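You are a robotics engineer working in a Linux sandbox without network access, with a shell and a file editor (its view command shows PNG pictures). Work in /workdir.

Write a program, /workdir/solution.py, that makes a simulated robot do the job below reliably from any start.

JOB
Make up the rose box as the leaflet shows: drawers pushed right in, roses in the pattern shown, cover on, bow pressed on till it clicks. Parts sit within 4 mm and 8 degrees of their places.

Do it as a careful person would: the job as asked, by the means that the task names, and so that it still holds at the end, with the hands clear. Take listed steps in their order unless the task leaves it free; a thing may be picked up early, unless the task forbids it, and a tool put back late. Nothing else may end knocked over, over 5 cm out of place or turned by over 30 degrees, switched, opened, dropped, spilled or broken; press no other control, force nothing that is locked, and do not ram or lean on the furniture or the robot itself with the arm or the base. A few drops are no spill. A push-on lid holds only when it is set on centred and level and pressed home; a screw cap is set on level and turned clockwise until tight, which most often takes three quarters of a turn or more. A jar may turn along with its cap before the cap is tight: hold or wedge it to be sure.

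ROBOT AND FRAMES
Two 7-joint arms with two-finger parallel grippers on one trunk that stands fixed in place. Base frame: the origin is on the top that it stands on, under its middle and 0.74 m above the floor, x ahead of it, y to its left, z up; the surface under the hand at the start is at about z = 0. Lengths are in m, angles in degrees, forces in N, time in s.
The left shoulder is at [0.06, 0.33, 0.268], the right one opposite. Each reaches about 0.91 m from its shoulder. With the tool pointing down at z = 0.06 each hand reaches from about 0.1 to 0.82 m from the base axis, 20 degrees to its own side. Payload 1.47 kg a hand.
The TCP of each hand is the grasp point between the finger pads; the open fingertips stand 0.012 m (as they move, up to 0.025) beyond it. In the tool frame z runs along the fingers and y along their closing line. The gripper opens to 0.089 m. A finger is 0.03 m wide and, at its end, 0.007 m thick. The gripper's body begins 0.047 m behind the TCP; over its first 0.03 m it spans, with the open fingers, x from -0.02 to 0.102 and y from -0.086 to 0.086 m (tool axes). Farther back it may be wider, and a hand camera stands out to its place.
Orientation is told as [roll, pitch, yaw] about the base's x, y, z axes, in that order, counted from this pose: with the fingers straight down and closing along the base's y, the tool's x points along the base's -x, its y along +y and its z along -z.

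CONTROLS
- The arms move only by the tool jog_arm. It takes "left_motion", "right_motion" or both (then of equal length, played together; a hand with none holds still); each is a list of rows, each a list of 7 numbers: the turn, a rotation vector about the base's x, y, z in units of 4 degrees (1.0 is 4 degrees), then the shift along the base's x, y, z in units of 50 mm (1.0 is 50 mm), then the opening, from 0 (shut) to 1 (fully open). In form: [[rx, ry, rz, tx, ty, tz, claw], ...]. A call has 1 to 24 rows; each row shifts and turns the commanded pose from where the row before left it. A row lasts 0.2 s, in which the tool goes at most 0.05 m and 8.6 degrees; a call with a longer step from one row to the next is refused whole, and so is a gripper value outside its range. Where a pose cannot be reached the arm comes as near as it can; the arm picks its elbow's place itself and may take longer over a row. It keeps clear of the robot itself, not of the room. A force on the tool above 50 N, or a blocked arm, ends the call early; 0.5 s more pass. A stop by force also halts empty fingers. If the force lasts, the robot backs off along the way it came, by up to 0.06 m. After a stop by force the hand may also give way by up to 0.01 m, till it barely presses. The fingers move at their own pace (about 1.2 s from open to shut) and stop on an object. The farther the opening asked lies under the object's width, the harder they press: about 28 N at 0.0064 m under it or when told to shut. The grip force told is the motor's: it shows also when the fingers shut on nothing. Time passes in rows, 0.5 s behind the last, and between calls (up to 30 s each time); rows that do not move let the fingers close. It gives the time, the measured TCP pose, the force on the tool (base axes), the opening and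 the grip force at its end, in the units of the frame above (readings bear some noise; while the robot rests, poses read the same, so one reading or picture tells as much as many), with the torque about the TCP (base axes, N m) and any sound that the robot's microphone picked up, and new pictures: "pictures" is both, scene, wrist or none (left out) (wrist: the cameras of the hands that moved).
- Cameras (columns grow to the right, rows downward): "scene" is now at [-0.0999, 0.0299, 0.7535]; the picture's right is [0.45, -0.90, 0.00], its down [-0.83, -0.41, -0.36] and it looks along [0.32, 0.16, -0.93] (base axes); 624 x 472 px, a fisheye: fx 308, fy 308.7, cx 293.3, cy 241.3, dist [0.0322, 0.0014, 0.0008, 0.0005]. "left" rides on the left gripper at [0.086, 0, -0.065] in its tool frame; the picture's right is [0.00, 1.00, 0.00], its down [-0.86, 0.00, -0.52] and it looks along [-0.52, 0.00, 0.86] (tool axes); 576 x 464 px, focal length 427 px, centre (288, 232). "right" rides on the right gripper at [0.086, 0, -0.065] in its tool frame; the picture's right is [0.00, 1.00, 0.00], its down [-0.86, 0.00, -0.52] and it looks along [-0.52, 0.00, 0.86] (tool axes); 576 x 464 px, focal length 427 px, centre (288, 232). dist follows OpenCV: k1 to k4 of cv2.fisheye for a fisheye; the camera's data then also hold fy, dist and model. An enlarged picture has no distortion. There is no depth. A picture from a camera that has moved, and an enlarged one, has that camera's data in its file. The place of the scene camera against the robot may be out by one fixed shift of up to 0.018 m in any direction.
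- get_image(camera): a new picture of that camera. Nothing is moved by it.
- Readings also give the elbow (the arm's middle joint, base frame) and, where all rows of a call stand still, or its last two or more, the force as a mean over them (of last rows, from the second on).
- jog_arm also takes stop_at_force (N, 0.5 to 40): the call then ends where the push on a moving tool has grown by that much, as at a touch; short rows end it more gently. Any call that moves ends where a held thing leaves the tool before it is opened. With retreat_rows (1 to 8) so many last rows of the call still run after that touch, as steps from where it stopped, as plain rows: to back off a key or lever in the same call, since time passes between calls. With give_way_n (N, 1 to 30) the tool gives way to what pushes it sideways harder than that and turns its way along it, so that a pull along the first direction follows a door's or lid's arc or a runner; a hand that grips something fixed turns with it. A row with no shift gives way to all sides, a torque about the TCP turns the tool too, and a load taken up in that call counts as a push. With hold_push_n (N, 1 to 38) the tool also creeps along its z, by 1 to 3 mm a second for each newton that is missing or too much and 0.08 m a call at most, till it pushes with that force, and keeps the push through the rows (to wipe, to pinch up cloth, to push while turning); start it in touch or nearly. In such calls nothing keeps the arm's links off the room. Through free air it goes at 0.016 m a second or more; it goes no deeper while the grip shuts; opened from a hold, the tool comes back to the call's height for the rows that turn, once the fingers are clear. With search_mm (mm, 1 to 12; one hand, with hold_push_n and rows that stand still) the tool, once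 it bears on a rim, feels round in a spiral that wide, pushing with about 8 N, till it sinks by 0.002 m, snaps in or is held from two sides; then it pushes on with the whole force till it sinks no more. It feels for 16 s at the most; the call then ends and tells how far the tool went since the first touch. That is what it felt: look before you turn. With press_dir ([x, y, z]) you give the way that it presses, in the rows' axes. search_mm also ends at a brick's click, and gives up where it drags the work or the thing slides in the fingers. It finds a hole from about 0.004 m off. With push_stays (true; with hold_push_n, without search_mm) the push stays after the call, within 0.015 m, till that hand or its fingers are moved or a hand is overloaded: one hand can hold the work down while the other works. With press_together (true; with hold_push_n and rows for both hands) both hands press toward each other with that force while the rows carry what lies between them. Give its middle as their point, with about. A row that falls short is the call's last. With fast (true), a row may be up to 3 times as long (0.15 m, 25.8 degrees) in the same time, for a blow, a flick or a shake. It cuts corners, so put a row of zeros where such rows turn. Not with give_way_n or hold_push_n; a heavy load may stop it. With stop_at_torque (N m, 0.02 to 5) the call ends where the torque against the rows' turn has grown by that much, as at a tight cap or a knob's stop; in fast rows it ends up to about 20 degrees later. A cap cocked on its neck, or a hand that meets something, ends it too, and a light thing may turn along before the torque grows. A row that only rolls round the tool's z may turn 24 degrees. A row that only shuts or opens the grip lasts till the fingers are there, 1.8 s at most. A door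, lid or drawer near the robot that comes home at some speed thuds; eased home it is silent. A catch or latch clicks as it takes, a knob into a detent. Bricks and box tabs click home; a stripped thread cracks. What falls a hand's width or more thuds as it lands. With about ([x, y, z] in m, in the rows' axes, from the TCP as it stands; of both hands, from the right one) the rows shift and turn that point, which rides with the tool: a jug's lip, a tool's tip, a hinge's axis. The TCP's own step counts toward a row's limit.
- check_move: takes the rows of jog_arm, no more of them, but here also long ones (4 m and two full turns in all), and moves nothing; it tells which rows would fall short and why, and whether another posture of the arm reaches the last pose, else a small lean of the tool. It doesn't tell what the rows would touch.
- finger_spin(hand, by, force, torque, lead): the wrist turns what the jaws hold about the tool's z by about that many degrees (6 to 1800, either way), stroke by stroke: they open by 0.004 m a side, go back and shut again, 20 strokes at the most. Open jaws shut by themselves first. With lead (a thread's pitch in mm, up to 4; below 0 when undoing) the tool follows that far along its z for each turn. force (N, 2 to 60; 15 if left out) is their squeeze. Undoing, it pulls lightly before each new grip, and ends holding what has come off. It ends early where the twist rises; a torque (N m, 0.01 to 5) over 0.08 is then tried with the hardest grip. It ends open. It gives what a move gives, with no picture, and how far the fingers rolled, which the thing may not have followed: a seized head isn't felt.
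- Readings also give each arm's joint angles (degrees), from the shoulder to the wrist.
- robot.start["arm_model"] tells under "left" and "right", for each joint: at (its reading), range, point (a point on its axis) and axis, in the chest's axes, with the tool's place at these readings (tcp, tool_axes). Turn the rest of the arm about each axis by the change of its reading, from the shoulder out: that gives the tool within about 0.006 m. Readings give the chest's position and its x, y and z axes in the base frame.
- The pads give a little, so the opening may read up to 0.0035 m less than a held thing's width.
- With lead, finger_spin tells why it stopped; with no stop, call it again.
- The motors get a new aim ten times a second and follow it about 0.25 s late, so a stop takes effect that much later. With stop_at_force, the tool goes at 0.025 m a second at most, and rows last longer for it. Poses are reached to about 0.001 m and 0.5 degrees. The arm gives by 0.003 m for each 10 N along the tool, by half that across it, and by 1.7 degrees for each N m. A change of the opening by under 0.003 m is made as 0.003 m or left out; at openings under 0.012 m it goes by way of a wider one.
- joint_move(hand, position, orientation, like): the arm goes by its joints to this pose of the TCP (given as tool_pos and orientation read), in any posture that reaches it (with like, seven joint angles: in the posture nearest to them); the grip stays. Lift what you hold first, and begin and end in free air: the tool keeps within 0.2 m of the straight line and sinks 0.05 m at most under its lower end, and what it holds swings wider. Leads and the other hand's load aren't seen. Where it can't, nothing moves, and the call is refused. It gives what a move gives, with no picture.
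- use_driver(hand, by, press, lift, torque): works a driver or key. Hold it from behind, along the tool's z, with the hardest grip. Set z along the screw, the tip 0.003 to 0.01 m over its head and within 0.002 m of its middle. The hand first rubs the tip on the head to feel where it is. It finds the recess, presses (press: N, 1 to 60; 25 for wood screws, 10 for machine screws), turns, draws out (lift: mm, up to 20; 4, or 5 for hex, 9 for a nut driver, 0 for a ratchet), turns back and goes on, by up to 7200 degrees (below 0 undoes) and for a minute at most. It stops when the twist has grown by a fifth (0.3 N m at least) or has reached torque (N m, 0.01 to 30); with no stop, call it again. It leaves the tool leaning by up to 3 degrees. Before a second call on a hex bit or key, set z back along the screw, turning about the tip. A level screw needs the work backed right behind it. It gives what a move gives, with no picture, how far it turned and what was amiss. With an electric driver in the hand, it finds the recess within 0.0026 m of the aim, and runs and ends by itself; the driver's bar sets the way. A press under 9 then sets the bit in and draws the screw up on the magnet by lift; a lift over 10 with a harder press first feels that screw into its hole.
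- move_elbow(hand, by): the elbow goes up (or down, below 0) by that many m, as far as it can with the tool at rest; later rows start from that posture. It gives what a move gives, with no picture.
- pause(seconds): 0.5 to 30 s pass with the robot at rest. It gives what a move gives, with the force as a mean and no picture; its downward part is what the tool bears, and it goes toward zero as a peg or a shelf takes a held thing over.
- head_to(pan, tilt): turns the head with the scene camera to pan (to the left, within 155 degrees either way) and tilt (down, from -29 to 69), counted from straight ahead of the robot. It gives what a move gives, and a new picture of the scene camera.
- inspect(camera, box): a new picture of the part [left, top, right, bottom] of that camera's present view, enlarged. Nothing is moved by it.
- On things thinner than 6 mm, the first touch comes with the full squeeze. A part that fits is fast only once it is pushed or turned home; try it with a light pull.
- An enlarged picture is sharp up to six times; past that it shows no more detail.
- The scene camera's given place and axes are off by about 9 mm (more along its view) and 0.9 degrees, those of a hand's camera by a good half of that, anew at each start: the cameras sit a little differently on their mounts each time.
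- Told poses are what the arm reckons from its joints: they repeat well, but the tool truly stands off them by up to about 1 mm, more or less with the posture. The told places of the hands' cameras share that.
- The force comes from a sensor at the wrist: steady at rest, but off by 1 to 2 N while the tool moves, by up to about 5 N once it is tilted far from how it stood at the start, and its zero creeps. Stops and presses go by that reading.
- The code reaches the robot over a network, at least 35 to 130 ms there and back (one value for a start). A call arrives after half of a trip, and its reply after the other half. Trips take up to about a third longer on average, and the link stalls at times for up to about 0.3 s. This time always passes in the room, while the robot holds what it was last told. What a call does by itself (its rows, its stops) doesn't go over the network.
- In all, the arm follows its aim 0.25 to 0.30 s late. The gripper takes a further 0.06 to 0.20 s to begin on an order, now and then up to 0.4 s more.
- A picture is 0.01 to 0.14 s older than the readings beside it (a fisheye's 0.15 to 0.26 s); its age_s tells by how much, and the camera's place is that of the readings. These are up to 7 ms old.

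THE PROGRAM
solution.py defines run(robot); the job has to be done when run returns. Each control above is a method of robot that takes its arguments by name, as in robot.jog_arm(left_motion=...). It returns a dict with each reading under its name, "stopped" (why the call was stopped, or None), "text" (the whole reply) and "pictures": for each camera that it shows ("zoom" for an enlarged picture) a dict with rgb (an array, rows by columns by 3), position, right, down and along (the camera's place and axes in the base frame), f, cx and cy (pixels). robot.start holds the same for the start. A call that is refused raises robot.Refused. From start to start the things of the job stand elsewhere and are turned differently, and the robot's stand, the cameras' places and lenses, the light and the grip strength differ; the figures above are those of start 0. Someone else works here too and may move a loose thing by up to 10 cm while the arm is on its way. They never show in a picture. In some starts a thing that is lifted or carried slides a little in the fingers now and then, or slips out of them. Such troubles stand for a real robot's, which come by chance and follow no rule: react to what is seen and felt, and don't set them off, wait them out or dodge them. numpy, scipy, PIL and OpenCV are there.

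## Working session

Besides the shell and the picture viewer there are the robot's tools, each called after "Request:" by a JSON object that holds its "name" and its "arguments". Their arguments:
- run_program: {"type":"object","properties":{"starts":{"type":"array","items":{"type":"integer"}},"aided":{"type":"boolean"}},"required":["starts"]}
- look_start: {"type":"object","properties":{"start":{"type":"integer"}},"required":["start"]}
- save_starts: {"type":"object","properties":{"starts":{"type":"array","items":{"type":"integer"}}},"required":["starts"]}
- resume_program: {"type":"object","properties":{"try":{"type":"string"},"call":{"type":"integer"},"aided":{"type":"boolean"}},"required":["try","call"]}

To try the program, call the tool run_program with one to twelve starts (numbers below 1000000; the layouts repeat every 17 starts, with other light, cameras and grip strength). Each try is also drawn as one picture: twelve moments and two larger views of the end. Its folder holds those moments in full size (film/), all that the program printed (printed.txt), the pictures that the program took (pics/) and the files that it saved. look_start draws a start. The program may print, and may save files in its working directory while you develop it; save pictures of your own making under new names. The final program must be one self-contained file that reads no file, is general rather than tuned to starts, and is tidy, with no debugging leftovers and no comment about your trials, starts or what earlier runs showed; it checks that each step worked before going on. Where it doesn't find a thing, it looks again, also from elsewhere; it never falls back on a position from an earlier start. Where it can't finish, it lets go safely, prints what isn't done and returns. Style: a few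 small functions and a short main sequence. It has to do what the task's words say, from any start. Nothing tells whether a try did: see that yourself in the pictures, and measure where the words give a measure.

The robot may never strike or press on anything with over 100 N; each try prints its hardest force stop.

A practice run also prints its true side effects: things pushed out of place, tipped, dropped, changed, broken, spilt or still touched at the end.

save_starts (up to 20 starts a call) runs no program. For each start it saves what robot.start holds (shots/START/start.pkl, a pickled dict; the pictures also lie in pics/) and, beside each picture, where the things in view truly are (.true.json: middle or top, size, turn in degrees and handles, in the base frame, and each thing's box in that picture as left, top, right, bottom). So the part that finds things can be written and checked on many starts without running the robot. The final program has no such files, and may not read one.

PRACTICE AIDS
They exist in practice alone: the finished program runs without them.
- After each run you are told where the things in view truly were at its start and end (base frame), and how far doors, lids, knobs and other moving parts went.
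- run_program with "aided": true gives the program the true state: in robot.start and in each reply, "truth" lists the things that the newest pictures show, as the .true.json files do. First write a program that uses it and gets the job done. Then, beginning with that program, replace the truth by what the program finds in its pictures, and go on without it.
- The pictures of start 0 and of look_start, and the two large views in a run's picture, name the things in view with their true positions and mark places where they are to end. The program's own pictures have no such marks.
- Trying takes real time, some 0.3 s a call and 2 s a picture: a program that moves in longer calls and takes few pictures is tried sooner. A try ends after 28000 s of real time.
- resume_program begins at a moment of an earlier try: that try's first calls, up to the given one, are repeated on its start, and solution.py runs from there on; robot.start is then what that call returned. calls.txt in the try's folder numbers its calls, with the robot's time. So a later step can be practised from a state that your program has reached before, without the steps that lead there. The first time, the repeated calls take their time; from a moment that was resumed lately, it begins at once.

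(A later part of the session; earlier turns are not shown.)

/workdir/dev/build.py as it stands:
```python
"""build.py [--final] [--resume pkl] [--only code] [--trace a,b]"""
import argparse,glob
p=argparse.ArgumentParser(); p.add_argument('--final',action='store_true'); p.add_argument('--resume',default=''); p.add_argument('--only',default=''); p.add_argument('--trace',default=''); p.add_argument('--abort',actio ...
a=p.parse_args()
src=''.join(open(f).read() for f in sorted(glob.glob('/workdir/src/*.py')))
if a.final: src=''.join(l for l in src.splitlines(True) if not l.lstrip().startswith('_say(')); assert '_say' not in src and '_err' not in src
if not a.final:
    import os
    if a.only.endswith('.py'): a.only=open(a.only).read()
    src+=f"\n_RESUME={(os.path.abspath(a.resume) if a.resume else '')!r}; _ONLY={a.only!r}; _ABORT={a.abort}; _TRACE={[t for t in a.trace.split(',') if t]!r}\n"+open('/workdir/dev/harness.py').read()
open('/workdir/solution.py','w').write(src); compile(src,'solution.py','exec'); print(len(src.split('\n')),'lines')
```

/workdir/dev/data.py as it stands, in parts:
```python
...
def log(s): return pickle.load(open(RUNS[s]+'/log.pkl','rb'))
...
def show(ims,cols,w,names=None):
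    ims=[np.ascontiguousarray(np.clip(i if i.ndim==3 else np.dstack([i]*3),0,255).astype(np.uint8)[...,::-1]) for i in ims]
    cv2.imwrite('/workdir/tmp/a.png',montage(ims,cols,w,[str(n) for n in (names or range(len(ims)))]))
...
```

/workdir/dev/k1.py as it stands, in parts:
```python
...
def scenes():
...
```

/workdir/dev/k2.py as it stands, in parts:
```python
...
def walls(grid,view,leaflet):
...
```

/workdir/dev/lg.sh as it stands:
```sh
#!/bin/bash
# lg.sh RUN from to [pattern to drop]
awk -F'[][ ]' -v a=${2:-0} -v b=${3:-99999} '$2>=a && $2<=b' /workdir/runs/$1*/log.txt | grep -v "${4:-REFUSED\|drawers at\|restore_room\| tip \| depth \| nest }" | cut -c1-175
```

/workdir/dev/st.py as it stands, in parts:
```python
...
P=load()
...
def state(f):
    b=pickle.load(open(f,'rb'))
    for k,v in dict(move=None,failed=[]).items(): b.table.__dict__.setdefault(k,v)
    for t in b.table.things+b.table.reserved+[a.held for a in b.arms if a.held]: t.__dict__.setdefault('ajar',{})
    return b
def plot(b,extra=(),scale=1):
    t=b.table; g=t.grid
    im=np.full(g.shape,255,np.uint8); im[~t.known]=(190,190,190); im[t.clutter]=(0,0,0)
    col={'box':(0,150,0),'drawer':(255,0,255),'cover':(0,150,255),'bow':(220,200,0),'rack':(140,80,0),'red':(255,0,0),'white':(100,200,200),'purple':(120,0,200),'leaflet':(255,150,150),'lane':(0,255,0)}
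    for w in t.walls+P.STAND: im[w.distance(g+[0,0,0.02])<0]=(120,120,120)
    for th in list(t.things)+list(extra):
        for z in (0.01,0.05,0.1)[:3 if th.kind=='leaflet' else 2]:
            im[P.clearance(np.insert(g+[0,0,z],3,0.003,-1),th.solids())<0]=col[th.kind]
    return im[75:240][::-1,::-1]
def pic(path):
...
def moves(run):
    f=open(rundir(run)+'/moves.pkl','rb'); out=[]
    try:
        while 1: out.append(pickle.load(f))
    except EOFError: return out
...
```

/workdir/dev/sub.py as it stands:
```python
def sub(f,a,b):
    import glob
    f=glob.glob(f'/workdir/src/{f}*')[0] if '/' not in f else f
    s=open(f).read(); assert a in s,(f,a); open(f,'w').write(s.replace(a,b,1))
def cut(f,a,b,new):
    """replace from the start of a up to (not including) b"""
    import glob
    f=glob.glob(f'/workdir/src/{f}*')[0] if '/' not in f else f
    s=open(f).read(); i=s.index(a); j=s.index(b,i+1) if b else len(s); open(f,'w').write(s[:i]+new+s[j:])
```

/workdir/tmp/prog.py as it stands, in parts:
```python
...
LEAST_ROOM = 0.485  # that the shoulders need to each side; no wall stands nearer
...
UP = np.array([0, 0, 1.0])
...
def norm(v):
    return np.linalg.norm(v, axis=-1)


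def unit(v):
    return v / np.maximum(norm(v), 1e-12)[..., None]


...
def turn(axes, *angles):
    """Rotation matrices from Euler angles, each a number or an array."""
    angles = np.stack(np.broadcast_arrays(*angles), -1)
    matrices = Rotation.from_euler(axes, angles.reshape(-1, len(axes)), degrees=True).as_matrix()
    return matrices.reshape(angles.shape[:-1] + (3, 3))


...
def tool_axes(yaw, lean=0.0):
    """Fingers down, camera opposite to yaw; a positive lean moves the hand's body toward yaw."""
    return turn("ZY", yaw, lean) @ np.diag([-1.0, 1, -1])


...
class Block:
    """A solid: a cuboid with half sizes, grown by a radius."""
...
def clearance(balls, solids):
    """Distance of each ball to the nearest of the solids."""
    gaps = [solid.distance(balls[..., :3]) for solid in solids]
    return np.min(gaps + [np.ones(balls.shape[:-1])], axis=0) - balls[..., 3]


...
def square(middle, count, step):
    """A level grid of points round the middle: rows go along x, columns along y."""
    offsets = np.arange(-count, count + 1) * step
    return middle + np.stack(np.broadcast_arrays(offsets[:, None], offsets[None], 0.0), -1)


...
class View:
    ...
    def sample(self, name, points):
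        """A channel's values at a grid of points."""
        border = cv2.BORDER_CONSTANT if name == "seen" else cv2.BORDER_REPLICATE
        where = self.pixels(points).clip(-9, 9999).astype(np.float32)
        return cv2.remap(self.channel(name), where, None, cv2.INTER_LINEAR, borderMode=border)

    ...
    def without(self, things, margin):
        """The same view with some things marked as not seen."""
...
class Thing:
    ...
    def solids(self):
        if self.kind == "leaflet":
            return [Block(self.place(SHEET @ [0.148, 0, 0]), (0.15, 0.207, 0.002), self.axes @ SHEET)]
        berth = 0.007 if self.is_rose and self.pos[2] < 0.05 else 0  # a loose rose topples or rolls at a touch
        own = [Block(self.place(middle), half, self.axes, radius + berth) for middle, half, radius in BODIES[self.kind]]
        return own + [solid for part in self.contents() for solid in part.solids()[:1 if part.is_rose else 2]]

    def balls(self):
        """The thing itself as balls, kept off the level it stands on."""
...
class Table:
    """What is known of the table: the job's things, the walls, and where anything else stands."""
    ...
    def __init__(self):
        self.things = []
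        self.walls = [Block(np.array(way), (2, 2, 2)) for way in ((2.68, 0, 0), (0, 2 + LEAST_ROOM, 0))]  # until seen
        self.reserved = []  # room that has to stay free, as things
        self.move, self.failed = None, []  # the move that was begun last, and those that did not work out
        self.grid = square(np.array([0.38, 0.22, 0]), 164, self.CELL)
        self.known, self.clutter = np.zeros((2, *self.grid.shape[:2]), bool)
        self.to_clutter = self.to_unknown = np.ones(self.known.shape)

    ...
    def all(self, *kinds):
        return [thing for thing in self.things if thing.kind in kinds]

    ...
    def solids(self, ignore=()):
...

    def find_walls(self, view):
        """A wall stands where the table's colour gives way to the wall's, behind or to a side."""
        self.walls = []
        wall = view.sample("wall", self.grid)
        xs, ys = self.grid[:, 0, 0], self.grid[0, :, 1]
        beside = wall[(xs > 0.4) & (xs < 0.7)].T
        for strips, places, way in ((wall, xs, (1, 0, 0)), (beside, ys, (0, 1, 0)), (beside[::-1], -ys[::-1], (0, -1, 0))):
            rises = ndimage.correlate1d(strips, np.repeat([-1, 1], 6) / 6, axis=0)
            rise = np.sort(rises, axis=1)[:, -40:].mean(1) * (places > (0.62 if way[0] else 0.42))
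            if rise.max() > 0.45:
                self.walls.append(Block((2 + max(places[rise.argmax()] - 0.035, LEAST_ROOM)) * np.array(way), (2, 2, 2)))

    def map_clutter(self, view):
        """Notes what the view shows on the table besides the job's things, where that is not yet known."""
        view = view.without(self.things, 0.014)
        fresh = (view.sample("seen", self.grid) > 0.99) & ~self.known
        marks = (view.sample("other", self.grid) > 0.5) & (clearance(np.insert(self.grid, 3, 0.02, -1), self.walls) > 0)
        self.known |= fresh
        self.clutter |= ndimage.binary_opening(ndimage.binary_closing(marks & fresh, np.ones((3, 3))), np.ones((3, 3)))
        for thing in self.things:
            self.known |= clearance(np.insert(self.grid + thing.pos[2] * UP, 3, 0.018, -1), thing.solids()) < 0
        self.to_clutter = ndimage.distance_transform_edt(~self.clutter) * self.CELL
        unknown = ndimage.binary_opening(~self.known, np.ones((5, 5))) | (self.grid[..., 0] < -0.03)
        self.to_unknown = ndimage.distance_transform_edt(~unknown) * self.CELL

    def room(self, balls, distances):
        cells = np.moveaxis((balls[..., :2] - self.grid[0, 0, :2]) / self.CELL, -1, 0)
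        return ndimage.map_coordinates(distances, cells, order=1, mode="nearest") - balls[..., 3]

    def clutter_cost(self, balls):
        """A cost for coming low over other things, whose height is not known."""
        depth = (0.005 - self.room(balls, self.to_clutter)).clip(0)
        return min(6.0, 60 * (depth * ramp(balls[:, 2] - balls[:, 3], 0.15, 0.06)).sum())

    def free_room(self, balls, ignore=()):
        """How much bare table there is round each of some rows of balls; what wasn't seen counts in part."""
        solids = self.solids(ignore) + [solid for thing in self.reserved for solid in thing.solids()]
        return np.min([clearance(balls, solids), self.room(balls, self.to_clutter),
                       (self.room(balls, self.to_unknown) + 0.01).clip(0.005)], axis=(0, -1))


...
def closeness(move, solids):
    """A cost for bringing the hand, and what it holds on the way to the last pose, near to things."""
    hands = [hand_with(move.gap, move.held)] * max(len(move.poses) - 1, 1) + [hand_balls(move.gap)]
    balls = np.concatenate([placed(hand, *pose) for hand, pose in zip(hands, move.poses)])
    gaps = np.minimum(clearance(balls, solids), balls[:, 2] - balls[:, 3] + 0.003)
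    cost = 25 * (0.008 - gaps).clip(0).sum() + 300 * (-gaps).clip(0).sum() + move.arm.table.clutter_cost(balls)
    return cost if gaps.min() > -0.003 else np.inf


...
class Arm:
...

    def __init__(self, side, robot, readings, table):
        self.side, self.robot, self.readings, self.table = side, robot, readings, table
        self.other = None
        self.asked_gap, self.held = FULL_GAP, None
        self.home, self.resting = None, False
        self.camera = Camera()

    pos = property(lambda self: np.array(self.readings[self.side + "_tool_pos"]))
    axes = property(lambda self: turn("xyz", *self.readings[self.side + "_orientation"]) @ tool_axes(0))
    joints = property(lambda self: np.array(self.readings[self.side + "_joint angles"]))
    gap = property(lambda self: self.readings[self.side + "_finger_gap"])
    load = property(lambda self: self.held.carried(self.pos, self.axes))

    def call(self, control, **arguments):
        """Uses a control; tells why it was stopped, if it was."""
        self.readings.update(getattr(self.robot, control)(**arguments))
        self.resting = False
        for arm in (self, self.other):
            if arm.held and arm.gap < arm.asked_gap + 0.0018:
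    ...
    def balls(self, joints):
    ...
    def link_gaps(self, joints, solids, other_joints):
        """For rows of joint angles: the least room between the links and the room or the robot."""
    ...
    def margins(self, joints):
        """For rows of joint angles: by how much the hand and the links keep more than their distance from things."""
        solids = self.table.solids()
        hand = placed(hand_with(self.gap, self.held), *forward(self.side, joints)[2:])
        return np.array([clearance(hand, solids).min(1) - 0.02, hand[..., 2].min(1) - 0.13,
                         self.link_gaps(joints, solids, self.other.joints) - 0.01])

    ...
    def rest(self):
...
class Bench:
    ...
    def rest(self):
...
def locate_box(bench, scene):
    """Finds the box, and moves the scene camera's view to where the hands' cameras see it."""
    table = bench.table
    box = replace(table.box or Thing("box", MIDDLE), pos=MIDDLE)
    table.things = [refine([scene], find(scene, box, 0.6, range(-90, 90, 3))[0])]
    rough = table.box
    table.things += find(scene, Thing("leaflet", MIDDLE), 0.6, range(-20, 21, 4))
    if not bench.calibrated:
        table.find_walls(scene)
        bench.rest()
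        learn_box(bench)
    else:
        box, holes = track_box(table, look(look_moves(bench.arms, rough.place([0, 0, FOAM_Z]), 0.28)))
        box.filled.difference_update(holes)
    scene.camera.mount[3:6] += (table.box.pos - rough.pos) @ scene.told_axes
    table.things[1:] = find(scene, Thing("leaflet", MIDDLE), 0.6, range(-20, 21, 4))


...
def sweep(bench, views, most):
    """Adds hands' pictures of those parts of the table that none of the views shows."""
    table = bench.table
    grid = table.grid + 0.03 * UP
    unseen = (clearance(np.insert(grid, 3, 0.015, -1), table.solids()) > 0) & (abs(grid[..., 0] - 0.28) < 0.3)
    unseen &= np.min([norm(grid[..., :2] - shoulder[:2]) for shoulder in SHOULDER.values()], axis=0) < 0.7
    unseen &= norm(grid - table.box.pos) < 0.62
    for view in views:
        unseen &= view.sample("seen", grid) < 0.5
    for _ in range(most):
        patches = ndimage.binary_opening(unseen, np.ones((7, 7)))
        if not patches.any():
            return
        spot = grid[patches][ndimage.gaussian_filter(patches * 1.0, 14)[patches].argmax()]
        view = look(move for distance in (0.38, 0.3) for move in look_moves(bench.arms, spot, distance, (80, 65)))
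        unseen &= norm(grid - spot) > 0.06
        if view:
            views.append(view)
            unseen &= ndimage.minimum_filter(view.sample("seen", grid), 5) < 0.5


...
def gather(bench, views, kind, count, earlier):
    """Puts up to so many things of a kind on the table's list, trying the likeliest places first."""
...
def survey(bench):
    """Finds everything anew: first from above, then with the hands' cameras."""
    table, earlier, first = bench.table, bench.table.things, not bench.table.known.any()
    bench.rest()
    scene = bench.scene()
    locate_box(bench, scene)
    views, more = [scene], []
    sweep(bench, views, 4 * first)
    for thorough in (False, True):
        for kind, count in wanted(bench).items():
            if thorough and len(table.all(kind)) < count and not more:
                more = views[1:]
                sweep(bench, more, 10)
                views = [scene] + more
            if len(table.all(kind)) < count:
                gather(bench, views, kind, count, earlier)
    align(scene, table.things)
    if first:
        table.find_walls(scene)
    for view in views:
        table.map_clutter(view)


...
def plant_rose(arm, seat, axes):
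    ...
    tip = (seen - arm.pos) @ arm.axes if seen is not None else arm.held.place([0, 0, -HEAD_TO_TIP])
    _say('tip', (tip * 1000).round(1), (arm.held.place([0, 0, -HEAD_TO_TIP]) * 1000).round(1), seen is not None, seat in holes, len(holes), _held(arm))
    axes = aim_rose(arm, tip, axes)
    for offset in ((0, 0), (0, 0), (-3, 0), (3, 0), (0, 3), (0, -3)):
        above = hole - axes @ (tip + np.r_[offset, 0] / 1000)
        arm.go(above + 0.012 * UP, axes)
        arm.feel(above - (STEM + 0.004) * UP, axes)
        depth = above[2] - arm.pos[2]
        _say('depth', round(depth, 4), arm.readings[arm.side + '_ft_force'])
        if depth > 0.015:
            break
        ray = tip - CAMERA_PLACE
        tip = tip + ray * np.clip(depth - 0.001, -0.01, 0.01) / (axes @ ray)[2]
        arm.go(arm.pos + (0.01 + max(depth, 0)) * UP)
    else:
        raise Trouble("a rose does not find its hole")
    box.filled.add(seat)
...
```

```bash
cd /workdir/dev && cat > ed.py <<'E'
from sub import *
sub('17','''        self.grid = square(np.array([0.38, 0.22, 0]), 164, self.CELL)
''','''        self.grid = square(np.array([0.38, 0.22, 0]), 164, self.CELL)[72:258]
        self.eye = UP  # of the scene camera
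''')
cut('17','    def find_walls','    def room(','''    def find_walls(self, view):
        """A wall stands where the table's colour gives way to the wall's for good, behind or to a side."""
        view, self.walls = view.without(self.things, 0.02), []
        behind = np.array([view.sample("wall", self.grid), view.sample("seen", self.grid)])
        xs, ys = self.grid[:, 0, 0], self.grid[0, :, 1]
        left = behind[:, (xs > 0.3) & (xs < 0.7)].transpose(0, 2, 1)
        for (wall, seen), places, way in ((behind, xs, (1, 0, 0)), (left, ys, (0, 1, 0)),
                                          (left[:, ::-1], -ys[::-1], (0, -1, 0))):
            rises = ndimage.correlate1d(wall, np.repeat([-1, 1], 6) / 6, axis=0)
            share = ndimage.uniform_filter1d(((wall * seen).sum(1) + 1) / (seen.sum(1) + 1), 5)
            lasts = np.r_[np.minimum.accumulate(share[::-1])[::-1][6:], np.ones(6)] > 0.2
            rise = np.sort(rises, axis=1)[:, -40:].mean(1) * (places > (0.62 if way[0] else 0.42)) * lasts
            if rise.max() > 0.45:
                room = max(places[rise.argmax()] - 0.035, LEAST_ROOM)
                self.walls.append(Block((2 + room) * np.array(way), (2, 2, 2)))

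    def map_clutter(self, views, keep=True):
        """Notes what the scene view and further ones show besides the job's things, where that is not yet known."""
        known, clutter, self.eye = self.known.copy(), self.clutter.copy(), views[0].eye
        to_walls = clearance(np.insert(self.grid, 3, 0.02, -1), self.walls)
        for view in (view.without(self.things, 0.014) for view in views):
            fresh = (view.sample("seen", self.grid) > 0.99) & ~known
            marks = (view.sample("other", self.grid) > 0.5) & (to_walls > 0)
            marks |= (view.sample("wall", self.grid) < 0.3) & (to_walls < -0.08)
            clutter |= ndimage.binary_opening(ndimage.binary_closing(marks & fresh, np.ones((3, 3))), np.ones((3, 3)))
            known |= fresh | (to_walls < 0)
        for thing in self.things:
            known |= clearance(np.insert(self.grid + thing.pos[2] * UP, 3, 0.018, -1), thing.solids()) < 0
        unknown = ndimage.binary_opening(~known, np.ones((5, 5))) | (self.grid[..., 0] < -0.03)
        self.to_clutter, self.to_unknown = (ndimage.distance_transform_edt(~area) * self.CELL for area in (clutter, unknown))
        if keep:
            self.known, self.clutter = known, clutter

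''')
cut('17','    def clutter_cost','    def free_room','''    def clutter_gaps(self, balls):
        """How far balls are from the other things, which may reach up as far as they hide the table from the scene camera."""
        low = (balls[..., 2:3] - balls[..., 3:]).clip(0, 0.3)
        behind = np.concatenate([balls[..., :3] + (balls[..., :3] - self.eye) * low / (self.eye[2] - low), balls[..., 3:]], -1)
        return np.max([self.room(balls, self.to_clutter), self.room(behind, self.to_clutter) - 0.01, low[..., 0] - 0.28], 0)

''')
sub('20','''    cost = 25 * (0.008 - gaps).clip(0).sum() + 300 * (-gaps).clip(0).sum() + move.arm.table.clutter_cost(balls)
''','''    cost = 25 * (0.008 - gaps).clip(0).sum() + 300 * (-gaps).clip(0).sum()
    cost += min(5.0, 60 * (0.005 - move.arm.table.clutter_gaps(balls)).clip(0).sum())
''')
sub('20','''        return np.array([clearance(hand, solids).min(1) - 0.02, hand[..., 2].min(1) - 0.13,
                         self.link_gaps(joints, solids, self.other.joints) - 0.01])''','''        return np.array([clearance(hand, solids).min(1) - 0.02, self.table.clutter_gaps(hand).min(1) - 0.01,
                         hand[..., 2].min(1) - 0.155, self.link_gaps(joints, solids, self.other.joints) - 0.01])''')
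sub('30','''        table.find_walls(scene)
        bench.rest()''','''        table.find_walls(scene)
        table.map_clutter([scene], keep=False)
        bench.rest()''')
sub('30','''            if len(table.all(kind)) < count:
                gather(''','''            if len(table.all(kind)) < count:
                table.map_clutter([scene], keep=False)
                gather(''')
sub('30','''    for view in views:
        table.map_clutter(view)
''','''    table.map_clutter(views)
''')
E
python3 ed.py && cd .. && cat dev/data.py | head -30; python3 dev/build.py --abort && cat > dev/k3.py <<'E'
from k1 import *
ims=[];names=[]
for run,b,v in scenes():
    t=P.Table(); t.things=b.table.all('box','leaflet'); t.find_walls(v); w1=[round(float(abs(w.centre).max()-2),2) for w in t.walls]
    t.things=b.table.things; t.find_walls(v); print(run,w1,[round(float(abs(w.centre).max()-2),2) for w in t.walls])
    if run in('030_start7','030_start8','030_start4','028_start1'):
        t.map_clutter([v]); im=np.full(t.grid.shape,255,np.uint8); im[t.clutter]=0
        for z,c in((0.06,(0,0,255)),(0.11,(0,200,0)),(0.16,(255,160,0)),(0.22,(255,0,0))):
            im[t.clutter_gaps(np.insert(t.grid+[0,0,z],3,0.003,-1))<0.005]=c
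        ims+=[v.picture['rgb'][::-1,::-1],im[::-1,::-1]]; names+=[run,'']
show(ims,2,620,names)
E
cd dev && python3 k3.py
```

```text
import pickle,glob,sys,numpy as np,cv2
sys.path.insert(0,'/workdir/dev')
from mont import montage
RUNS={int(d.split('start')[1]):d for d in sorted(glob.glob('/workdir/runs/014_start8')+glob.glob('/workdir/runs/015_*'))}
def log(s): return pickle.load(open(RUNS[s]+'/log.pkl','rb'))
def truth(L):
    T={}
    for p in L:
        for a in p['truth'] or []: T[(a['name'],tuple(np.round(a['centre'],2)))]=a
    return list(T.values())
def show(ims,cols,w,names=None):
    ims=[np.ascontiguousarray(np.clip(i if i.ndim==3 else np.dstack([i]*3),0,255).astype(np.uint8)[...,::-1]) for i in ims]
    cv2.imwrite('/workdir/tmp/a.png',montage(ims,cols,w,[str(n) for n in (names or range(len(ims)))]))
def load(*names):
    src=''.join(open(f).read() for f in sorted(glob.glob('/workdir/src/*.py')))
    open('/workdir/tmp/prog.py','w').write(src); sys.path.insert(0,'/workdir/tmp')
    import prog; return prog
2144 lines
026_start2 [0.72, 0.48] [0.72, 0.48]
026_start3 [0.71, 0.48] [0.71, 0.48]
027_start0 [0.71, 0.48] [0.71, 0.48]
027_start1 [0.71, 0.48] [0.71, 0.48]
027_start3 [0.71, 0.48] [0.71, 0.48]
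027_start9 [0.71, 0.48] [0.71, 0.48]
028_start0 [0.71, 0.48] [0.71, 0.48]
028_start1 [0.71, 0.48] [0.71, 0.48]
028_start5 [0.71, 0.86] [0.71, 0.86]
028_start9 [0.71, 0.48] [0.71, 0.48]
029_start0 [0.71, 0.48] [0.71, 0.48]
029_start4 [0.71, 0.66] [0.71, 0.66]
029_start6 [0.71, 0.48] [0.71, 0.48]
029_start9 [0.71, 0.48] [0.71, 0.48]
030_start4 [0.71, 0.66] [0.71, 0.66]
030_start6 [0.71, 0.48] [0.71, 0.48]
030_start7 [0.71, 0.85] [0.71, 0.85]
030_start8 [0.71, 0.86] [0.71, 0.86]
```

View /workdir/tmp/a.png

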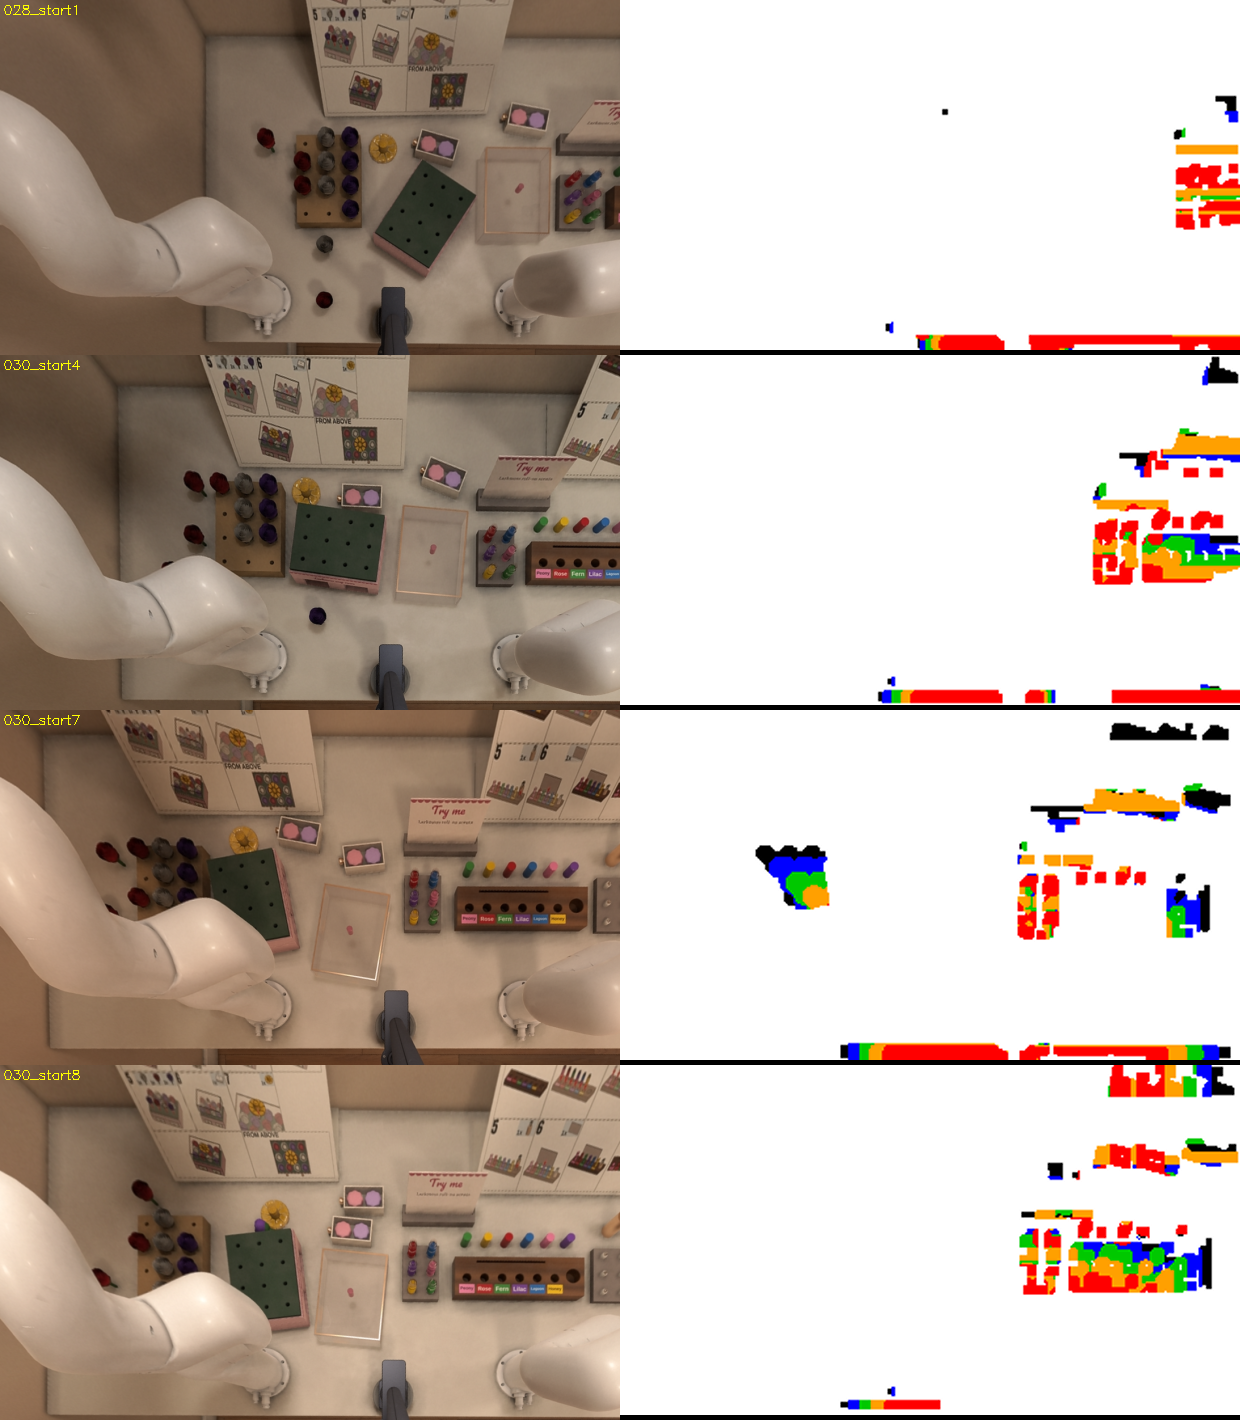

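```bash
cd /workdir/dev && cat > ed.py <<'E'
from sub import *
sub('17','''        self.to_clutter, self.to_unknown = (ndimage.distance_transform_edt(~area) * self.CELL for area in (clutter, unknown))
''','''        joined = cv2.morphologyEx(np.uint8(clutter), cv2.MORPH_CLOSE, np.ones((19, 9))) > 0
        self.to_clutter, self.to_unknown = (ndimage.distance_transform_edt(~area) * self.CELL for area in (joined, unknown))
''')
sub('/workdir/dev/st.py',"    for t in b.table.things+","""    t=b.table
    if t.grid.shape[0]>200:
        for k in('grid','known','clutter','to_clutter','to_unknown'): setattr(t,k,getattr(t,k)[72:258].copy())
        t.eye=np.array([-0.1,0.03,0.75])
    for t in b.table.things+""")
sub('/workdir/dev/st.py',"im[75:240][::-1,::-1]","im[3:168][::-1,::-1]")
E
python3 ed.py; python3 k3.py >/dev/null; cd ..; dev/lg.sh 030_start8 0 400 | head -40; python3 - <<'E'
import cv2
a=cv2.imread('/workdir/tmp/a.png'); cv2.imwrite('/workdir/tmp/a.png',cv2.resize(a[355:],None,fx=0.7,fy=0.7,interpolation=cv2.INTER_AREA))
E
```

```text
[56 101s] surveyed walls [0.71, 0.86] missing {} real 86s
[56 101s] == make_room real 86 cpu 17
[56 101s] room 4.6 [0. 0. 0.] [cover(0.243,0.101,0.000 y-5 s0.54)<0.9,-0.6 0.0>] left 1
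[56 101s] set aside cover(0.243,0.101,0.000 y-5 s0.54)<0.9,-0.6 0.0> left [ 0.11 -0.17  0.  ] 1.8 2.7
[60 119s] hover cover(0.242,0.102,0.000 y-5 s0.34)<-0.1,0.1 0.0> [0.001  0.0004 0.    ] 0.81
[78 140s] TROUBLE there is no way to put the cover down | put_down:1469 < set_aside:1512 < make_room:1895
[108 183s] surveyed walls [0.71, 0.86] missing {'purple': 3, 'red': 4, 'white': 4} real 168s
[108 183s] == make_room real 168 cpu 34
[108 183s] room 5.1 [-0.045 -0.09   0.   ] [] right 26
[117 209s]    text: stopped in row 2 (right hand): the held thing left the tool; the commanded pose is now the measured one
[121 215s] == fetch [12 13] real 201 cpu 42
[121 215s] plan drawer(0.417,0.104,0.000 y175 s0.65)<-1.3,-0.2 0.2> right 13 3.0 180
[127 224s] hover drawer(0.418,0.105,0.000 y175 s0.69)<-0.7,0.1 -0.4> [-0.0001 -0.0011  0.    ] 0.56
[134 237s] check_box 0.002 0.24
[144 256s] drawer out 0.0413 -0.0001
[154 275s] drawer out 0.0003 -0.0023
[154 275s] == fetch [12] real 258 cpu 43
[154 275s] set aside drawer(0.497,0.075,0.000 y-180 s0.57)<-0.6,0.5 0.0> right [0.43 0.13 0.  ] 1.5 3.7
[158 281s] hover drawer(0.497,0.074,0.000 y-180 s0.76)<-0.8,-0.0 0.0> [0.0002 0.0003 0.    ] 0.67
[167 300s] == fetch [12] real 280 cpu 45
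[167 300s] set aside drawer(0.430,0.130,0.000 y135 s0.00)<-0.4,-0.4 0.0> right [0.43 0.13 0.  ] 1.0 3.7
[172 305s] hover drawer(0.429,0.130,0.000 y135 s0.77)<-0.2,-0.3 0.0> [0.0002 0.0004 0.    ] 0.62
[181 321s] == fetch [12] real 301 cpu 46
[181 321s] set aside drawer(0.430,0.130,0.000 y135 s0.00)<-0.4,-1.4 0.0> right [0.43 0.13 0.  ] 1.1 3.7
[186 326s] hover drawer(0.430,0.130,0.000 y135 s0.80)<0.4,-1.0 0.0> [0.0003 0.0001 0.    ] 0.64
[195 342s] == fetch [12] real 321 cpu 47
[195 342s] set aside drawer(0.430,0.130,0.000 y135 s0.00)<-0.4,-0.4 0.0> right [0.43 0.13 0.  ] 1.1 3.7
[200 347s] hover drawer(0.430,0.131,0.000 y135 s0.79)<0.0,0.2 0.0> [ 0.0002 -0.0001  0.    ] 0.64
[209 365s] == fetch [12] real 344 cpu 49
[209 365s] set aside drawer(0.430,0.130,0.000 y135 s0.00)<-0.4,-0.4 0.0> right [0.43 0.13 0.  ] 1.1 3.7
[214 370s] hover drawer(0.431,0.131,0.000 y135 s0.78)<0.1,0.3 0.0> [0.0002 0.0001 0.    ] 0.64
[223 387s] == fetch [12] real 364 cpu 50
[223 387s] set aside drawer(0.430,0.130,0.000 y135 s0.00)<-0.4,-0.4 0.0> right [0.43 0.13 0.  ] 1.1 3.7
[228 392s] hover drawer(0.430,0.130,0.000 y135 s0.81)<-0.3,-0.5 0.0> [-0.      0.0001  0.    ] 0.64
[237 408s] == fetch [12] real 384 cpu 51
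[237 408s] set aside drawer(0.430,0.130,0.000 y135 s0.00)<-0.4,-0.4 0.0> right [0.43 0.13 0.  ] 1.0 3.7
[242 413s] hover drawer(0.430,0.131,0.000 y135 s0.79)<-0.2,0.3 0.0> [ 0.0002 -0.0003  0.    ] 0.64
[251 430s] TROUBLE a part does not go to its seat | complete:1971 < assemble:1980 < run:2007 < run:2129
[280 471s] surveyed walls [0.71, 0.86] missing {'purple': 3, 'red': 4, 'white': 4} real 453s
[280 471s] == make_room real 453 cpu 61
```

View /workdir/tmp/a.png

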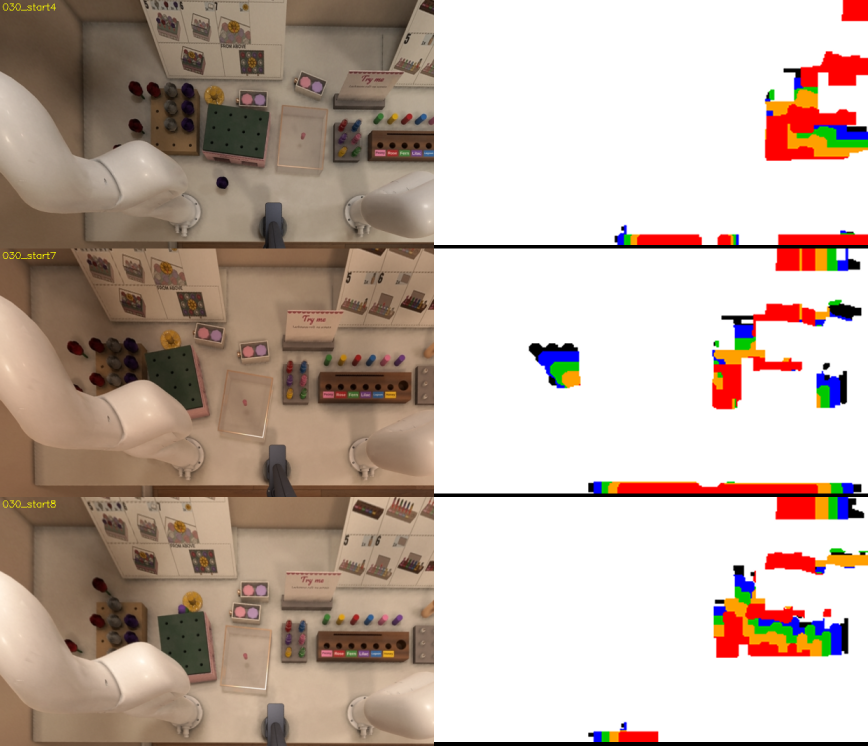

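```bash
cd /workdir && grep REFUSED runs/030_start8/log.txt | cut -c1-420 | head -6; grep -c REFUSED runs/030_start*/log.txt; grep REFUSED runs/030_start4/log.txt | cut -c1-330 | head -4; cat dev/j5.py
```

```text
[66 128s] REFUSED joint_move left [ 0.11 -0.17  0.19] [ 53.  10.  33. 113.  -6.  59. 114.] it found no way there; nothing moved
[68 131s] REFUSED joint_move left [ 0.11 -0.17  0.19] [ 36.  13.  52. 113. -12.  60. 118.] it found no way there; nothing moved
[69 131s] REFUSED joint_move left [ 0.11 -0.17  0.19] [ 26.  17.  63. 113. -17.  61. 122.] it found no way there; nothing moved
[71 133s] REFUSED joint_move left [ 0.11 -0.17  0.19] [ 18.  24.  74. 112. -26.  63. 128.] it found no way there; nothing moved
[73 136s] REFUSED joint_move left [ 0.11 -0.17  0.19] [ 67.   9.  18. 113.  -3.  59. -68.] it found no way there; nothing moved
[75 138s] REFUSED joint_move left [ 0.11 -0.17  0.19] [ 44.  11.  43. 113.  -9.  59. -64.] it found no way there; nothing moved
runs/030_start4/log.txt:4
runs/030_start6/log.txt:3
runs/030_start7/log.txt:25
runs/030_start8/log.txt:8
[69 134s] REFUSED joint_move left [ 0.13 -0.14  0.12] [ 48.  11.  35. 124.  -9.  47.  -2.] it found no way there; nothing moved
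[70 134s] REFUSED joint_move left [ 0.13 -0.14  0.12] [ 67.  10.  14. 124.  -3.  47.  -6.] it found no way there; nothing moved
[72 137s] REFUSED joint_move left [ 0.13 -0.14  0.12] [ 29.  16.  54. 124. -17.  48.   4.] it found no way there; nothing moved
[73 137s] REFUSED joint_move left [ 0.13 -0.14  0.12] [ 19.  21.  65. 123. -25.  51.  10.] it found no way there; nothing moved
from st import *
import os
rows=[]
for d in sorted(glob.glob('/workdir/runs/02[7-9]*')+glob.glob('/workdir/runs/03*')):
    run=os.path.basename(d); ms=moves(run); ev=[(m['n'],m) for m in ms]
    for m in re.finditer(r'\[(\d+) \d+s\] REFUSED joint_move (\w+) \[([^\]]*)\] \[([^\]]*)\]',open(d+'/log.txt').read()):
        ev.append((int(m.group(1)),dict(ref=True,side=m.group(2),like=np.array(m.group(4).split(),float))))
    last={}
    for n,m in sorted(ev,key=lambda e:e[0]):
        s=m['side']; o='left' if s=='right' else 'right'
        if s in last and (m.get('ref') or m['name']=='joint_move'):
            q=m['like'] if m.get('ref') else np.array(m['k']['like']); J=np.linspace(last[s],q,17)
            L=P.arm_balls(s,J); hb=P.hand_balls(0.0888); pos,ax=P.forward(s,J)[2:]; H=P.placed(hb,pos,ax)
            O=np.r_[P.arm_balls(o,last[o])[0],P.placed(hb,*P.forward(o,last[o])[2:])[0]]
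            g=[P.ball_gaps(H,L[:,:4]),P.ball_gaps(np.concatenate([L,H],1),O),P.clearance(L[:,3:],P.STAND[:3]).min(1),P.clearance(H,P.STAND[:3]).min(1),P.clearance(np.concatenate([L[:,4:],H],1),P.STAND[3:]).min(1),P.ball_gaps(H,L[:,4:8])]
            line=np.linspace(pos[0],pos[-1],33); off=P.norm(pos[:,None]-line).min(1).max(); sync=P.norm(pos-line[::2]).max(); sink=pos[[0,-1],2].min()-pos[:,2].min()
            rows.append((bool(m.get('ref')),run,n,np.array([x.min() for x in g]+[off,sync,sink,(H[...,2]-H[...,3]).min()])))
        if not m.get('ref'):
            for t in('left','right'): last[t]=np.array(m['r'][t+'_joint angles'])
np.set_printoptions(suppress=True,linewidth=170,precision=3)
ok=np.array([r[3] for r in rows if not r[0]]); print('own-upper other mast-links mast-hand bases fore | off sync sink low',len(ok))
for p in (0,1,5,95,99,100): print(p,np.percentile(ok,p,axis=0))
prev=None
for r in rows:
    if r[0]:
        if not prev or prev[1]!=r[1] or r[2]-prev[2]>1: print(r[1][:10],r[2],r[3])
        prev=r
```

```bash
cd /workdir/dev && python3 j5.py | grep "^030\|^[0-9]* \[\|own" | cut -c1-130; grep REFUSED ../runs/030_start7/log.txt | cut -c1-120 | awk '{print $1,$5,$6,$7,$8,$9,$10}' | uniq -f1 -c | head -12
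```

```text
own-upper other mast-links mast-hand bases fore | off sync sink low 2186
0 [-0.017 -0.045 -0.016  0.009  0.012 -0.063  0.     0.     0.     0.014]
1 [0.004 0.019 0.013 0.035 0.025 0.028 0.    0.    0.    0.104]
5 [0.018 0.061 0.04  0.063 0.032 0.041 0.    0.    0.    0.131]
95 [0.293 0.471 0.225 0.533 0.212 0.064 0.141 0.144 0.002 0.397]
99 [0.299 0.479 0.248 0.603 0.212 0.064 0.173 0.176 0.009 0.398]
100 [0.302 0.508 0.328 0.638 0.212 0.064 0.18  0.304 0.035 0.579]
030_start4 69 [0.292 0.045 0.03  0.098 0.035 0.05  0.048 0.048 0.003 0.099]
030_start4 72 [0.292 0.054 0.043 0.096 0.042 0.051 0.01  0.01  0.    0.106]
030_start6 62 [0.223 0.036 0.004 0.033 0.084 0.063 0.03  0.031 0.01  0.283]
030_start6 478 [0.008 0.37  0.065 0.223 0.029 0.062 0.008 0.009 0.    0.111]
030_start7 173 [-0.001  0.345  0.051  0.293  0.006  0.062  0.066  0.07   0.     0.288]
030_start7 178 [0.141 0.294 0.044 0.153 0.208 0.039 0.089 0.089 0.    0.423]
030_start7 180 [0.123 0.3   0.056 0.171 0.208 0.032 0.079 0.08  0.    0.477]
030_start7 184 [-0.009  0.3    0.007  0.235 -0.     0.036  0.046  0.046  0.     0.29 ]
030_start7 188 [-0.003  0.265  0.027  0.231  0.004  0.053  0.016  0.016  0.     0.286]
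030_start7 228 [-0.002  0.369  0.076  0.293  0.005  0.062  0.084  0.09   0.     0.288]
030_start7 237 [-0.012  0.381  0.1    0.235 -0.004  0.053  0.104  0.111  0.     0.287]
030_start7 241 [-0.009  0.3    0.007  0.235 -0.     0.055  0.058  0.061  0.     0.29 ]
030_start7 273 [-0.002  0.374  0.076  0.293  0.005  0.062  0.078  0.084  0.     0.288]
030_start8 66 [0.126 0.048 0.017 0.074 0.05  0.056 0.03  0.033 0.    0.177]
030_start8 68 [0.298 0.047 0.026 0.073 0.049 0.056 0.001 0.001 0.    0.177]
030_start8 71 [0.293 0.045 0.049 0.078 0.05  0.058 0.015 0.017 0.    0.181]
030_start8 73 [0.222 0.037 0.012 0.057 0.041 0.056 0.011 0.011 0.    0.176]
030_start8 75 [0.223 0.036 0.02  0.067 0.042 0.056 0.024 0.024 0.    0.18 ]
030_start8 78 [0.184 0.034 0.049 0.076 0.039 0.047 0.128 0.128 0.    0.177]
      1 [173 left [0.15 0.39 0.3 ] [-50.
      1 [174 left [0.15 0.39 0.3 ] [-45.
      1 [175 left [0.15 0.39 0.3 ] [-57.
      1 [176 left [0.15 0.39 0.3 ] [-38.
      1 [178 left [0.11 0.19 0.58] [-124. -82.
      1 [180 left [0.12 0.18 0.58] [-124. -81.
      1 [181 left [0.04 0.35 0.3 ] [
      1 [182 left [0.04 0.35 0.3 ] [-32.
      2 [184 left [0.04 0.35 0.3 ] [
      1 [188 left [-0.04 0.35 0.3 ] [-119.
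      1 [189 left [-0.04 0.35 0.3 ] [-126.
      1 [190 left [-0.04 0.35 0.3 ] [-112.
```

```bash
cd /workdir/dev && cat > k4.py <<'E'
from st import *
import os
for d in sorted(glob.glob('/workdir/runs/02[6-9]*')+glob.glob('/workdir/runs/03*')):
    run=os.path.basename(d); ms={m['n']:m for m in moves(run)}; log=open(d+'/log.txt').read()
    for m in re.finditer(r'\[(\d+) \d+s\] check_box (\S+) (\S+)\n(?:.*\n){0,2}?\[(\d+) \d+s\] drawer out (\S+) (\S+)',log):
        a,b=int(m.group(1)),int(m.group(4)); js=[ms[n] for n in range(a,b) if n in ms and ms[n]['name']=='jog_arm']; s=js[0]['side']
        k=max(range(len(js)),key=lambda i:P.norm(np.subtract(js[i]['r'][s+'_tool_pos'],js[i-1]['r'][s+'_tool_pos'])[:2]) if i else 0)
        r=js[k]['r']; r0=js[k-1]['r']; ax=P.turn("xyz",*r[s+'_orientation'])@P.tool_axes(0); way=P.unit(np.subtract(r[s+'_tool_pos'],r0[s+'_tool_pos']))
        print(run[:3],run[9:],s[0],'out',m.group(5),m.group(6),'chk',m.group(2),'cam',round(float(ax[:,0]@way)),'lean',round(float(np.degrees(np.arcsin(ax[:,2]@way)))),'q4',round(r[s+'_joint angles'][3]),'z',round(r0[s+'_tool_pos'][2],4),round(r[s+'_tool_pos'][2],4),'F',np.round([np.dot(r[s+'_ft_force'],way),np.cross(way,r[s+'_ft_force'])[2],r[s+'_ft_force'][2]],1),'gap',r[s+'_finger_gap'])
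E
python3 k4.py
```

```text
028 0 r out 0.0406 -0.0015 chk 0.0007 cam -1 lean 0 q4 165 z 0.0367 0.0369 F [-0.6  0.1  0.2] gap 0.0549
028 0 r out 0.0416 -0.0002 chk 0.0013 cam -1 lean -12 q4 175 z 0.0374 0.0369 F [-0.  -0.2  0.2] gap 0.0549
028 1 r out 0.0413 -0.0014 chk 0.0007 cam 1 lean 0 q4 149 z 0.0367 0.0371 F [ 0.5  0.2 -0.6] gap 0.0549
028 1 r out 0.0405 -0.0008 chk 0.0007 cam -1 lean -1 q4 154 z 0.0373 0.0381 F [ 0.3 -0.1 -0.7] gap 0.0549
028 5 l out 0.0411 0.0 chk 0.0008 cam -1 lean 0 q4 164 z 0.037 0.0368 F [-0.3  0.3  0. ] gap 0.0537
028 5 l out 0.0449 -0.0011 chk 0.0009 cam -1 lean 0 q4 162 z 0.0374 0.0376 F [ 0.2 -0.1 -0.4] gap 0.0549
028 9 r out 0.0401 0.0 chk 0.0009 cam 1 lean 0 q4 149 z 0.037 0.037 F [-0.7 -0.5 -0.2] gap 0.0548
028 9 r out 0.0405 0.0005 chk 0.0012 cam -1 lean 1 q4 136 z 0.0369 0.0366 F [-0.7 -0.4 -0.1] gap 0.0548
029 0 r out 0.0415 -0.0012 chk 0.0014 cam 1 lean 0 q4 155 z 0.0364 0.0368 F [-0.4  0.1  0. ] gap 0.0549
029 0 r out 0.0419 -0.0005 chk 0.0014 cam 1 lean 0 q4 172 z 0.0368 0.037 F [ 0.1 -0.4 -0.2] gap 0.0549
029 6 r out 0.0405 -0.0014 chk 0.0005 cam -1 lean 0 q4 169 z 0.0378 0.0379 F [0.4 0.4 0.2] gap 0.0534
029 9 r out 0.0407 -0.0007 chk 0.0011 cam 1 lean -1 q4 149 z 0.037 0.0376 F [-0.6 -0.6  0.1] gap 0.0548
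029 9 r out 0.0448 -0.001 chk 0.002 cam 1 lean 0 q4 136 z 0.0419 0.0419 F [-0.7 -0.4 -0.1] gap 0.0548
030 4 l out 0.1016 0.0136 chk 0.003 cam -1 lean 0 q4 168 z 0.0411 0.041 F [-2.3 -0.7 -0.4] gap 0.0571
030 6 r out 0.0425 -0.0003 chk 0.0018 cam 1 lean 1 q4 149 z 0.0374 0.0372 F [ 0.1  0.  -0.7] gap 0.0507
030 6 r out 0.0426 -0.0011 chk 0.0009 cam 1 lean 1 q4 165 z 0.0384 0.0378 F [ 0.   0.  -0.6] gap 0.0538
030 7 l out 0.0623 -0.0037 chk 0.0015 cam 1 lean -2 q4 160 z 0.0405 0.0422 F [-1.1 -0.1 -2.4] gap 0.0548
030 7 l out 0.052 0.0039 chk 0.0005 cam -1 lean 1 q4 178 z 0.0427 0.042 F [-2.4  1.1 -1.4] gap 0.0548
030 8 r out 0.0413 -0.0001 chk 0.002 cam 1 lean 0 q4 121 z 0.0372 0.037 F [-1.  -0.3 -0.1] gap 0.0549
```

```bash
cd /workdir/dev && cat > k5.py <<'E'
from st import *
for run,a,b in [(x.split(':')[0],*map(int,x.split(':')[1:])) for x in sys.argv[1:]]:
    print(run)
    for m in moves(run):
        if a<=m['n']<=b and m['name']=='jog_arm':
            s=m['side']; r=m['r']; print(m['n'],np.round(r[s+'_tool_pos'],4),r[s+'_orientation'],'F',r[s+'_ft_force'],'T',r[s+'_ft_torque'],r[s+'_finger_gap'],'STOP' if r.get('stopped') else '')
E
python3 k5.py 030_start7:79:91 030_start7:113:123 030_start8:129:139; grep -n "held\|in hand" ../runs/030_start7/log.txt | head -3
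```

```text
030_start7
79 [0.4901 0.2699 0.0322] [-0.1, 0.2, 79.5] F [0.1, -0.5, 0.1] T [0.08, 0.02, 0.0] 0.0708 
80 [0.4901 0.2697 0.0326] [-0.2, 0.2, 79.5] F [0.2, -0.6, 0.9] T [0.11, -0.01, 0.0] 0.0548 
81 [0.4902 0.2692 0.0826] [-0.1, 0.1, 79.4] F [-0.2, -0.1, -0.8] T [0.05, -0.03, 0.0] 0.0548 
82 [0.49   0.27   0.1219] [-0.1, 0.1, 79.5] F [-0.3, -0.2, -0.9] T [0.07, -0.04, 0.0] 0.0548 
86 [0.3772 0.1842 0.115 ] [0.0, 0.2, -79.3] F [0.0, -0.1, -0.4] T [-0.01, 0.01, 0.0] 0.0548 
87 [0.3774 0.1845 0.0374] [0.0, 0.1, -79.8] F [-0.2, -0.3, -0.2] T [0.05, 0.0, 0.01] 0.0548 STOP
88 [0.3776 0.1844 0.0374] [0.0, 0.1, -79.9] F [-0.1, -0.1, -0.6] T [-0.01, -0.02, -0.01] 0.0548 STOP
89 [0.3757 0.1857 0.0405] [0.0, 0.1, -79.4] F [0.0, -0.2, -0.6] T [0.02, 0.0, 0.0] 0.0548 
90 [0.3645 0.249  0.0422] [0.0, -0.3, -79.0] F [0.3, -1.0, -2.4] T [-0.03, -0.08, 0.0] 0.0548 
91 [0.3646 0.249  0.0421] [0.0, -0.3, -79.0] F [-0.2, -0.3, 0.1] T [0.04, -0.03, 0.0] 0.0667 
030_start7
113 [0.4226 0.1113 0.0336] [-0.4, -0.3, -83.6] F [-0.3, -0.1, 0.3] T [0.02, -0.04, -0.01] 0.0708 
114 [0.4226 0.1113 0.0338] [-0.4, -0.3, -83.6] F [-0.5, 0.2, 1.3] T [-0.04, -0.07, 0.0] 0.0548 
115 [0.4229 0.1109 0.0835] [-0.4, -0.3, -83.6] F [0.0, -0.1, -0.6] T [0.05, 0.01, -0.01] 0.0548 
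116 [0.4225 0.1117 0.1239] [-0.4, -0.3, -83.6] F [0.2, -0.1, -0.8] T [0.04, 0.04, -0.01] 0.0548 
119 [0.2799 0.1872 0.116 ] [0.0, -0.1, 103.7] F [-0.1, -0.3, -0.5] T [0.03, -0.02, -0.01] 0.0548 
120 [0.2798 0.1871 0.0386] [0.0, 0.0, 103.7] F [0.1, -0.2, -0.5] T [0.01, 0.02, 0.0] 0.0548 STOP
121 [0.2801 0.1871 0.039 ] [0.0, 0.1, 103.7] F [-0.1, -0.2, -0.2] T [0.02, -0.02, -0.01] 0.0548 STOP
122 [0.2799 0.1873 0.0427] [-0.1, 0.0, 103.7] F [-0.1, -0.2, -0.4] T [0.01, -0.02, 0.0] 0.0548 
123 [0.2645 0.2514 0.042 ] [0.0, -0.1, 103.6] F [-0.5, -2.6, -1.4] T [0.08, 0.06, -0.05] 0.0548 
030_start8
129 [0.4207 0.1376 0.0326] [0.0, 0.0, 84.7] F [0.8, -0.3, 0.2] T [0.05, 0.1, 0.01] 0.0707 
130 [0.4208 0.1377 0.0331] [0.0, 0.0, 84.7] F [-0.1, -0.9, 1.6] T [0.07, 0.09, 0.03] 0.0549 
131 [0.4213 0.1377 0.0826] [0.0, 0.0, 84.7] F [0.3, 0.0, -0.7] T [0.02, 0.02, 0.01] 0.0549 
132 [0.4217 0.1378 0.1236] [0.0, 0.0, 84.7] F [0.2, -0.3, -0.8] T [0.07, 0.03, 0.02] 0.0549 
135 [0.2806 0.056  0.1161] [0.1, 0.0, -92.9] F [0.5, 0.1, -0.5] T [-0.04, 0.06, 0.01] 0.0549 
136 [0.2809 0.056  0.0333] [-0.1, 0.2, -92.9] F [0.1, -0.2, 0.2] T [-0.01, 0.08, 0.01] 0.0549 STOP
137 [0.2809 0.0557 0.0333] [-0.1, 0.2, -92.9] F [0.0, -0.4, -0.4] T [-0.01, -0.01, 0.02] 0.0549 STOP
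138 [0.281  0.0562 0.0372] [-0.1, -0.3, -93.3] F [0.2, -0.1, -0.9] T [-0.01, 0.03, 0.0] 0.0549 
139 [0.284  0.1215 0.037 ] [-0.2, 0.2, -92.8] F [0.3, -1.0, -0.1] T [0.06, 0.02, -0.01] 0.0549 
```

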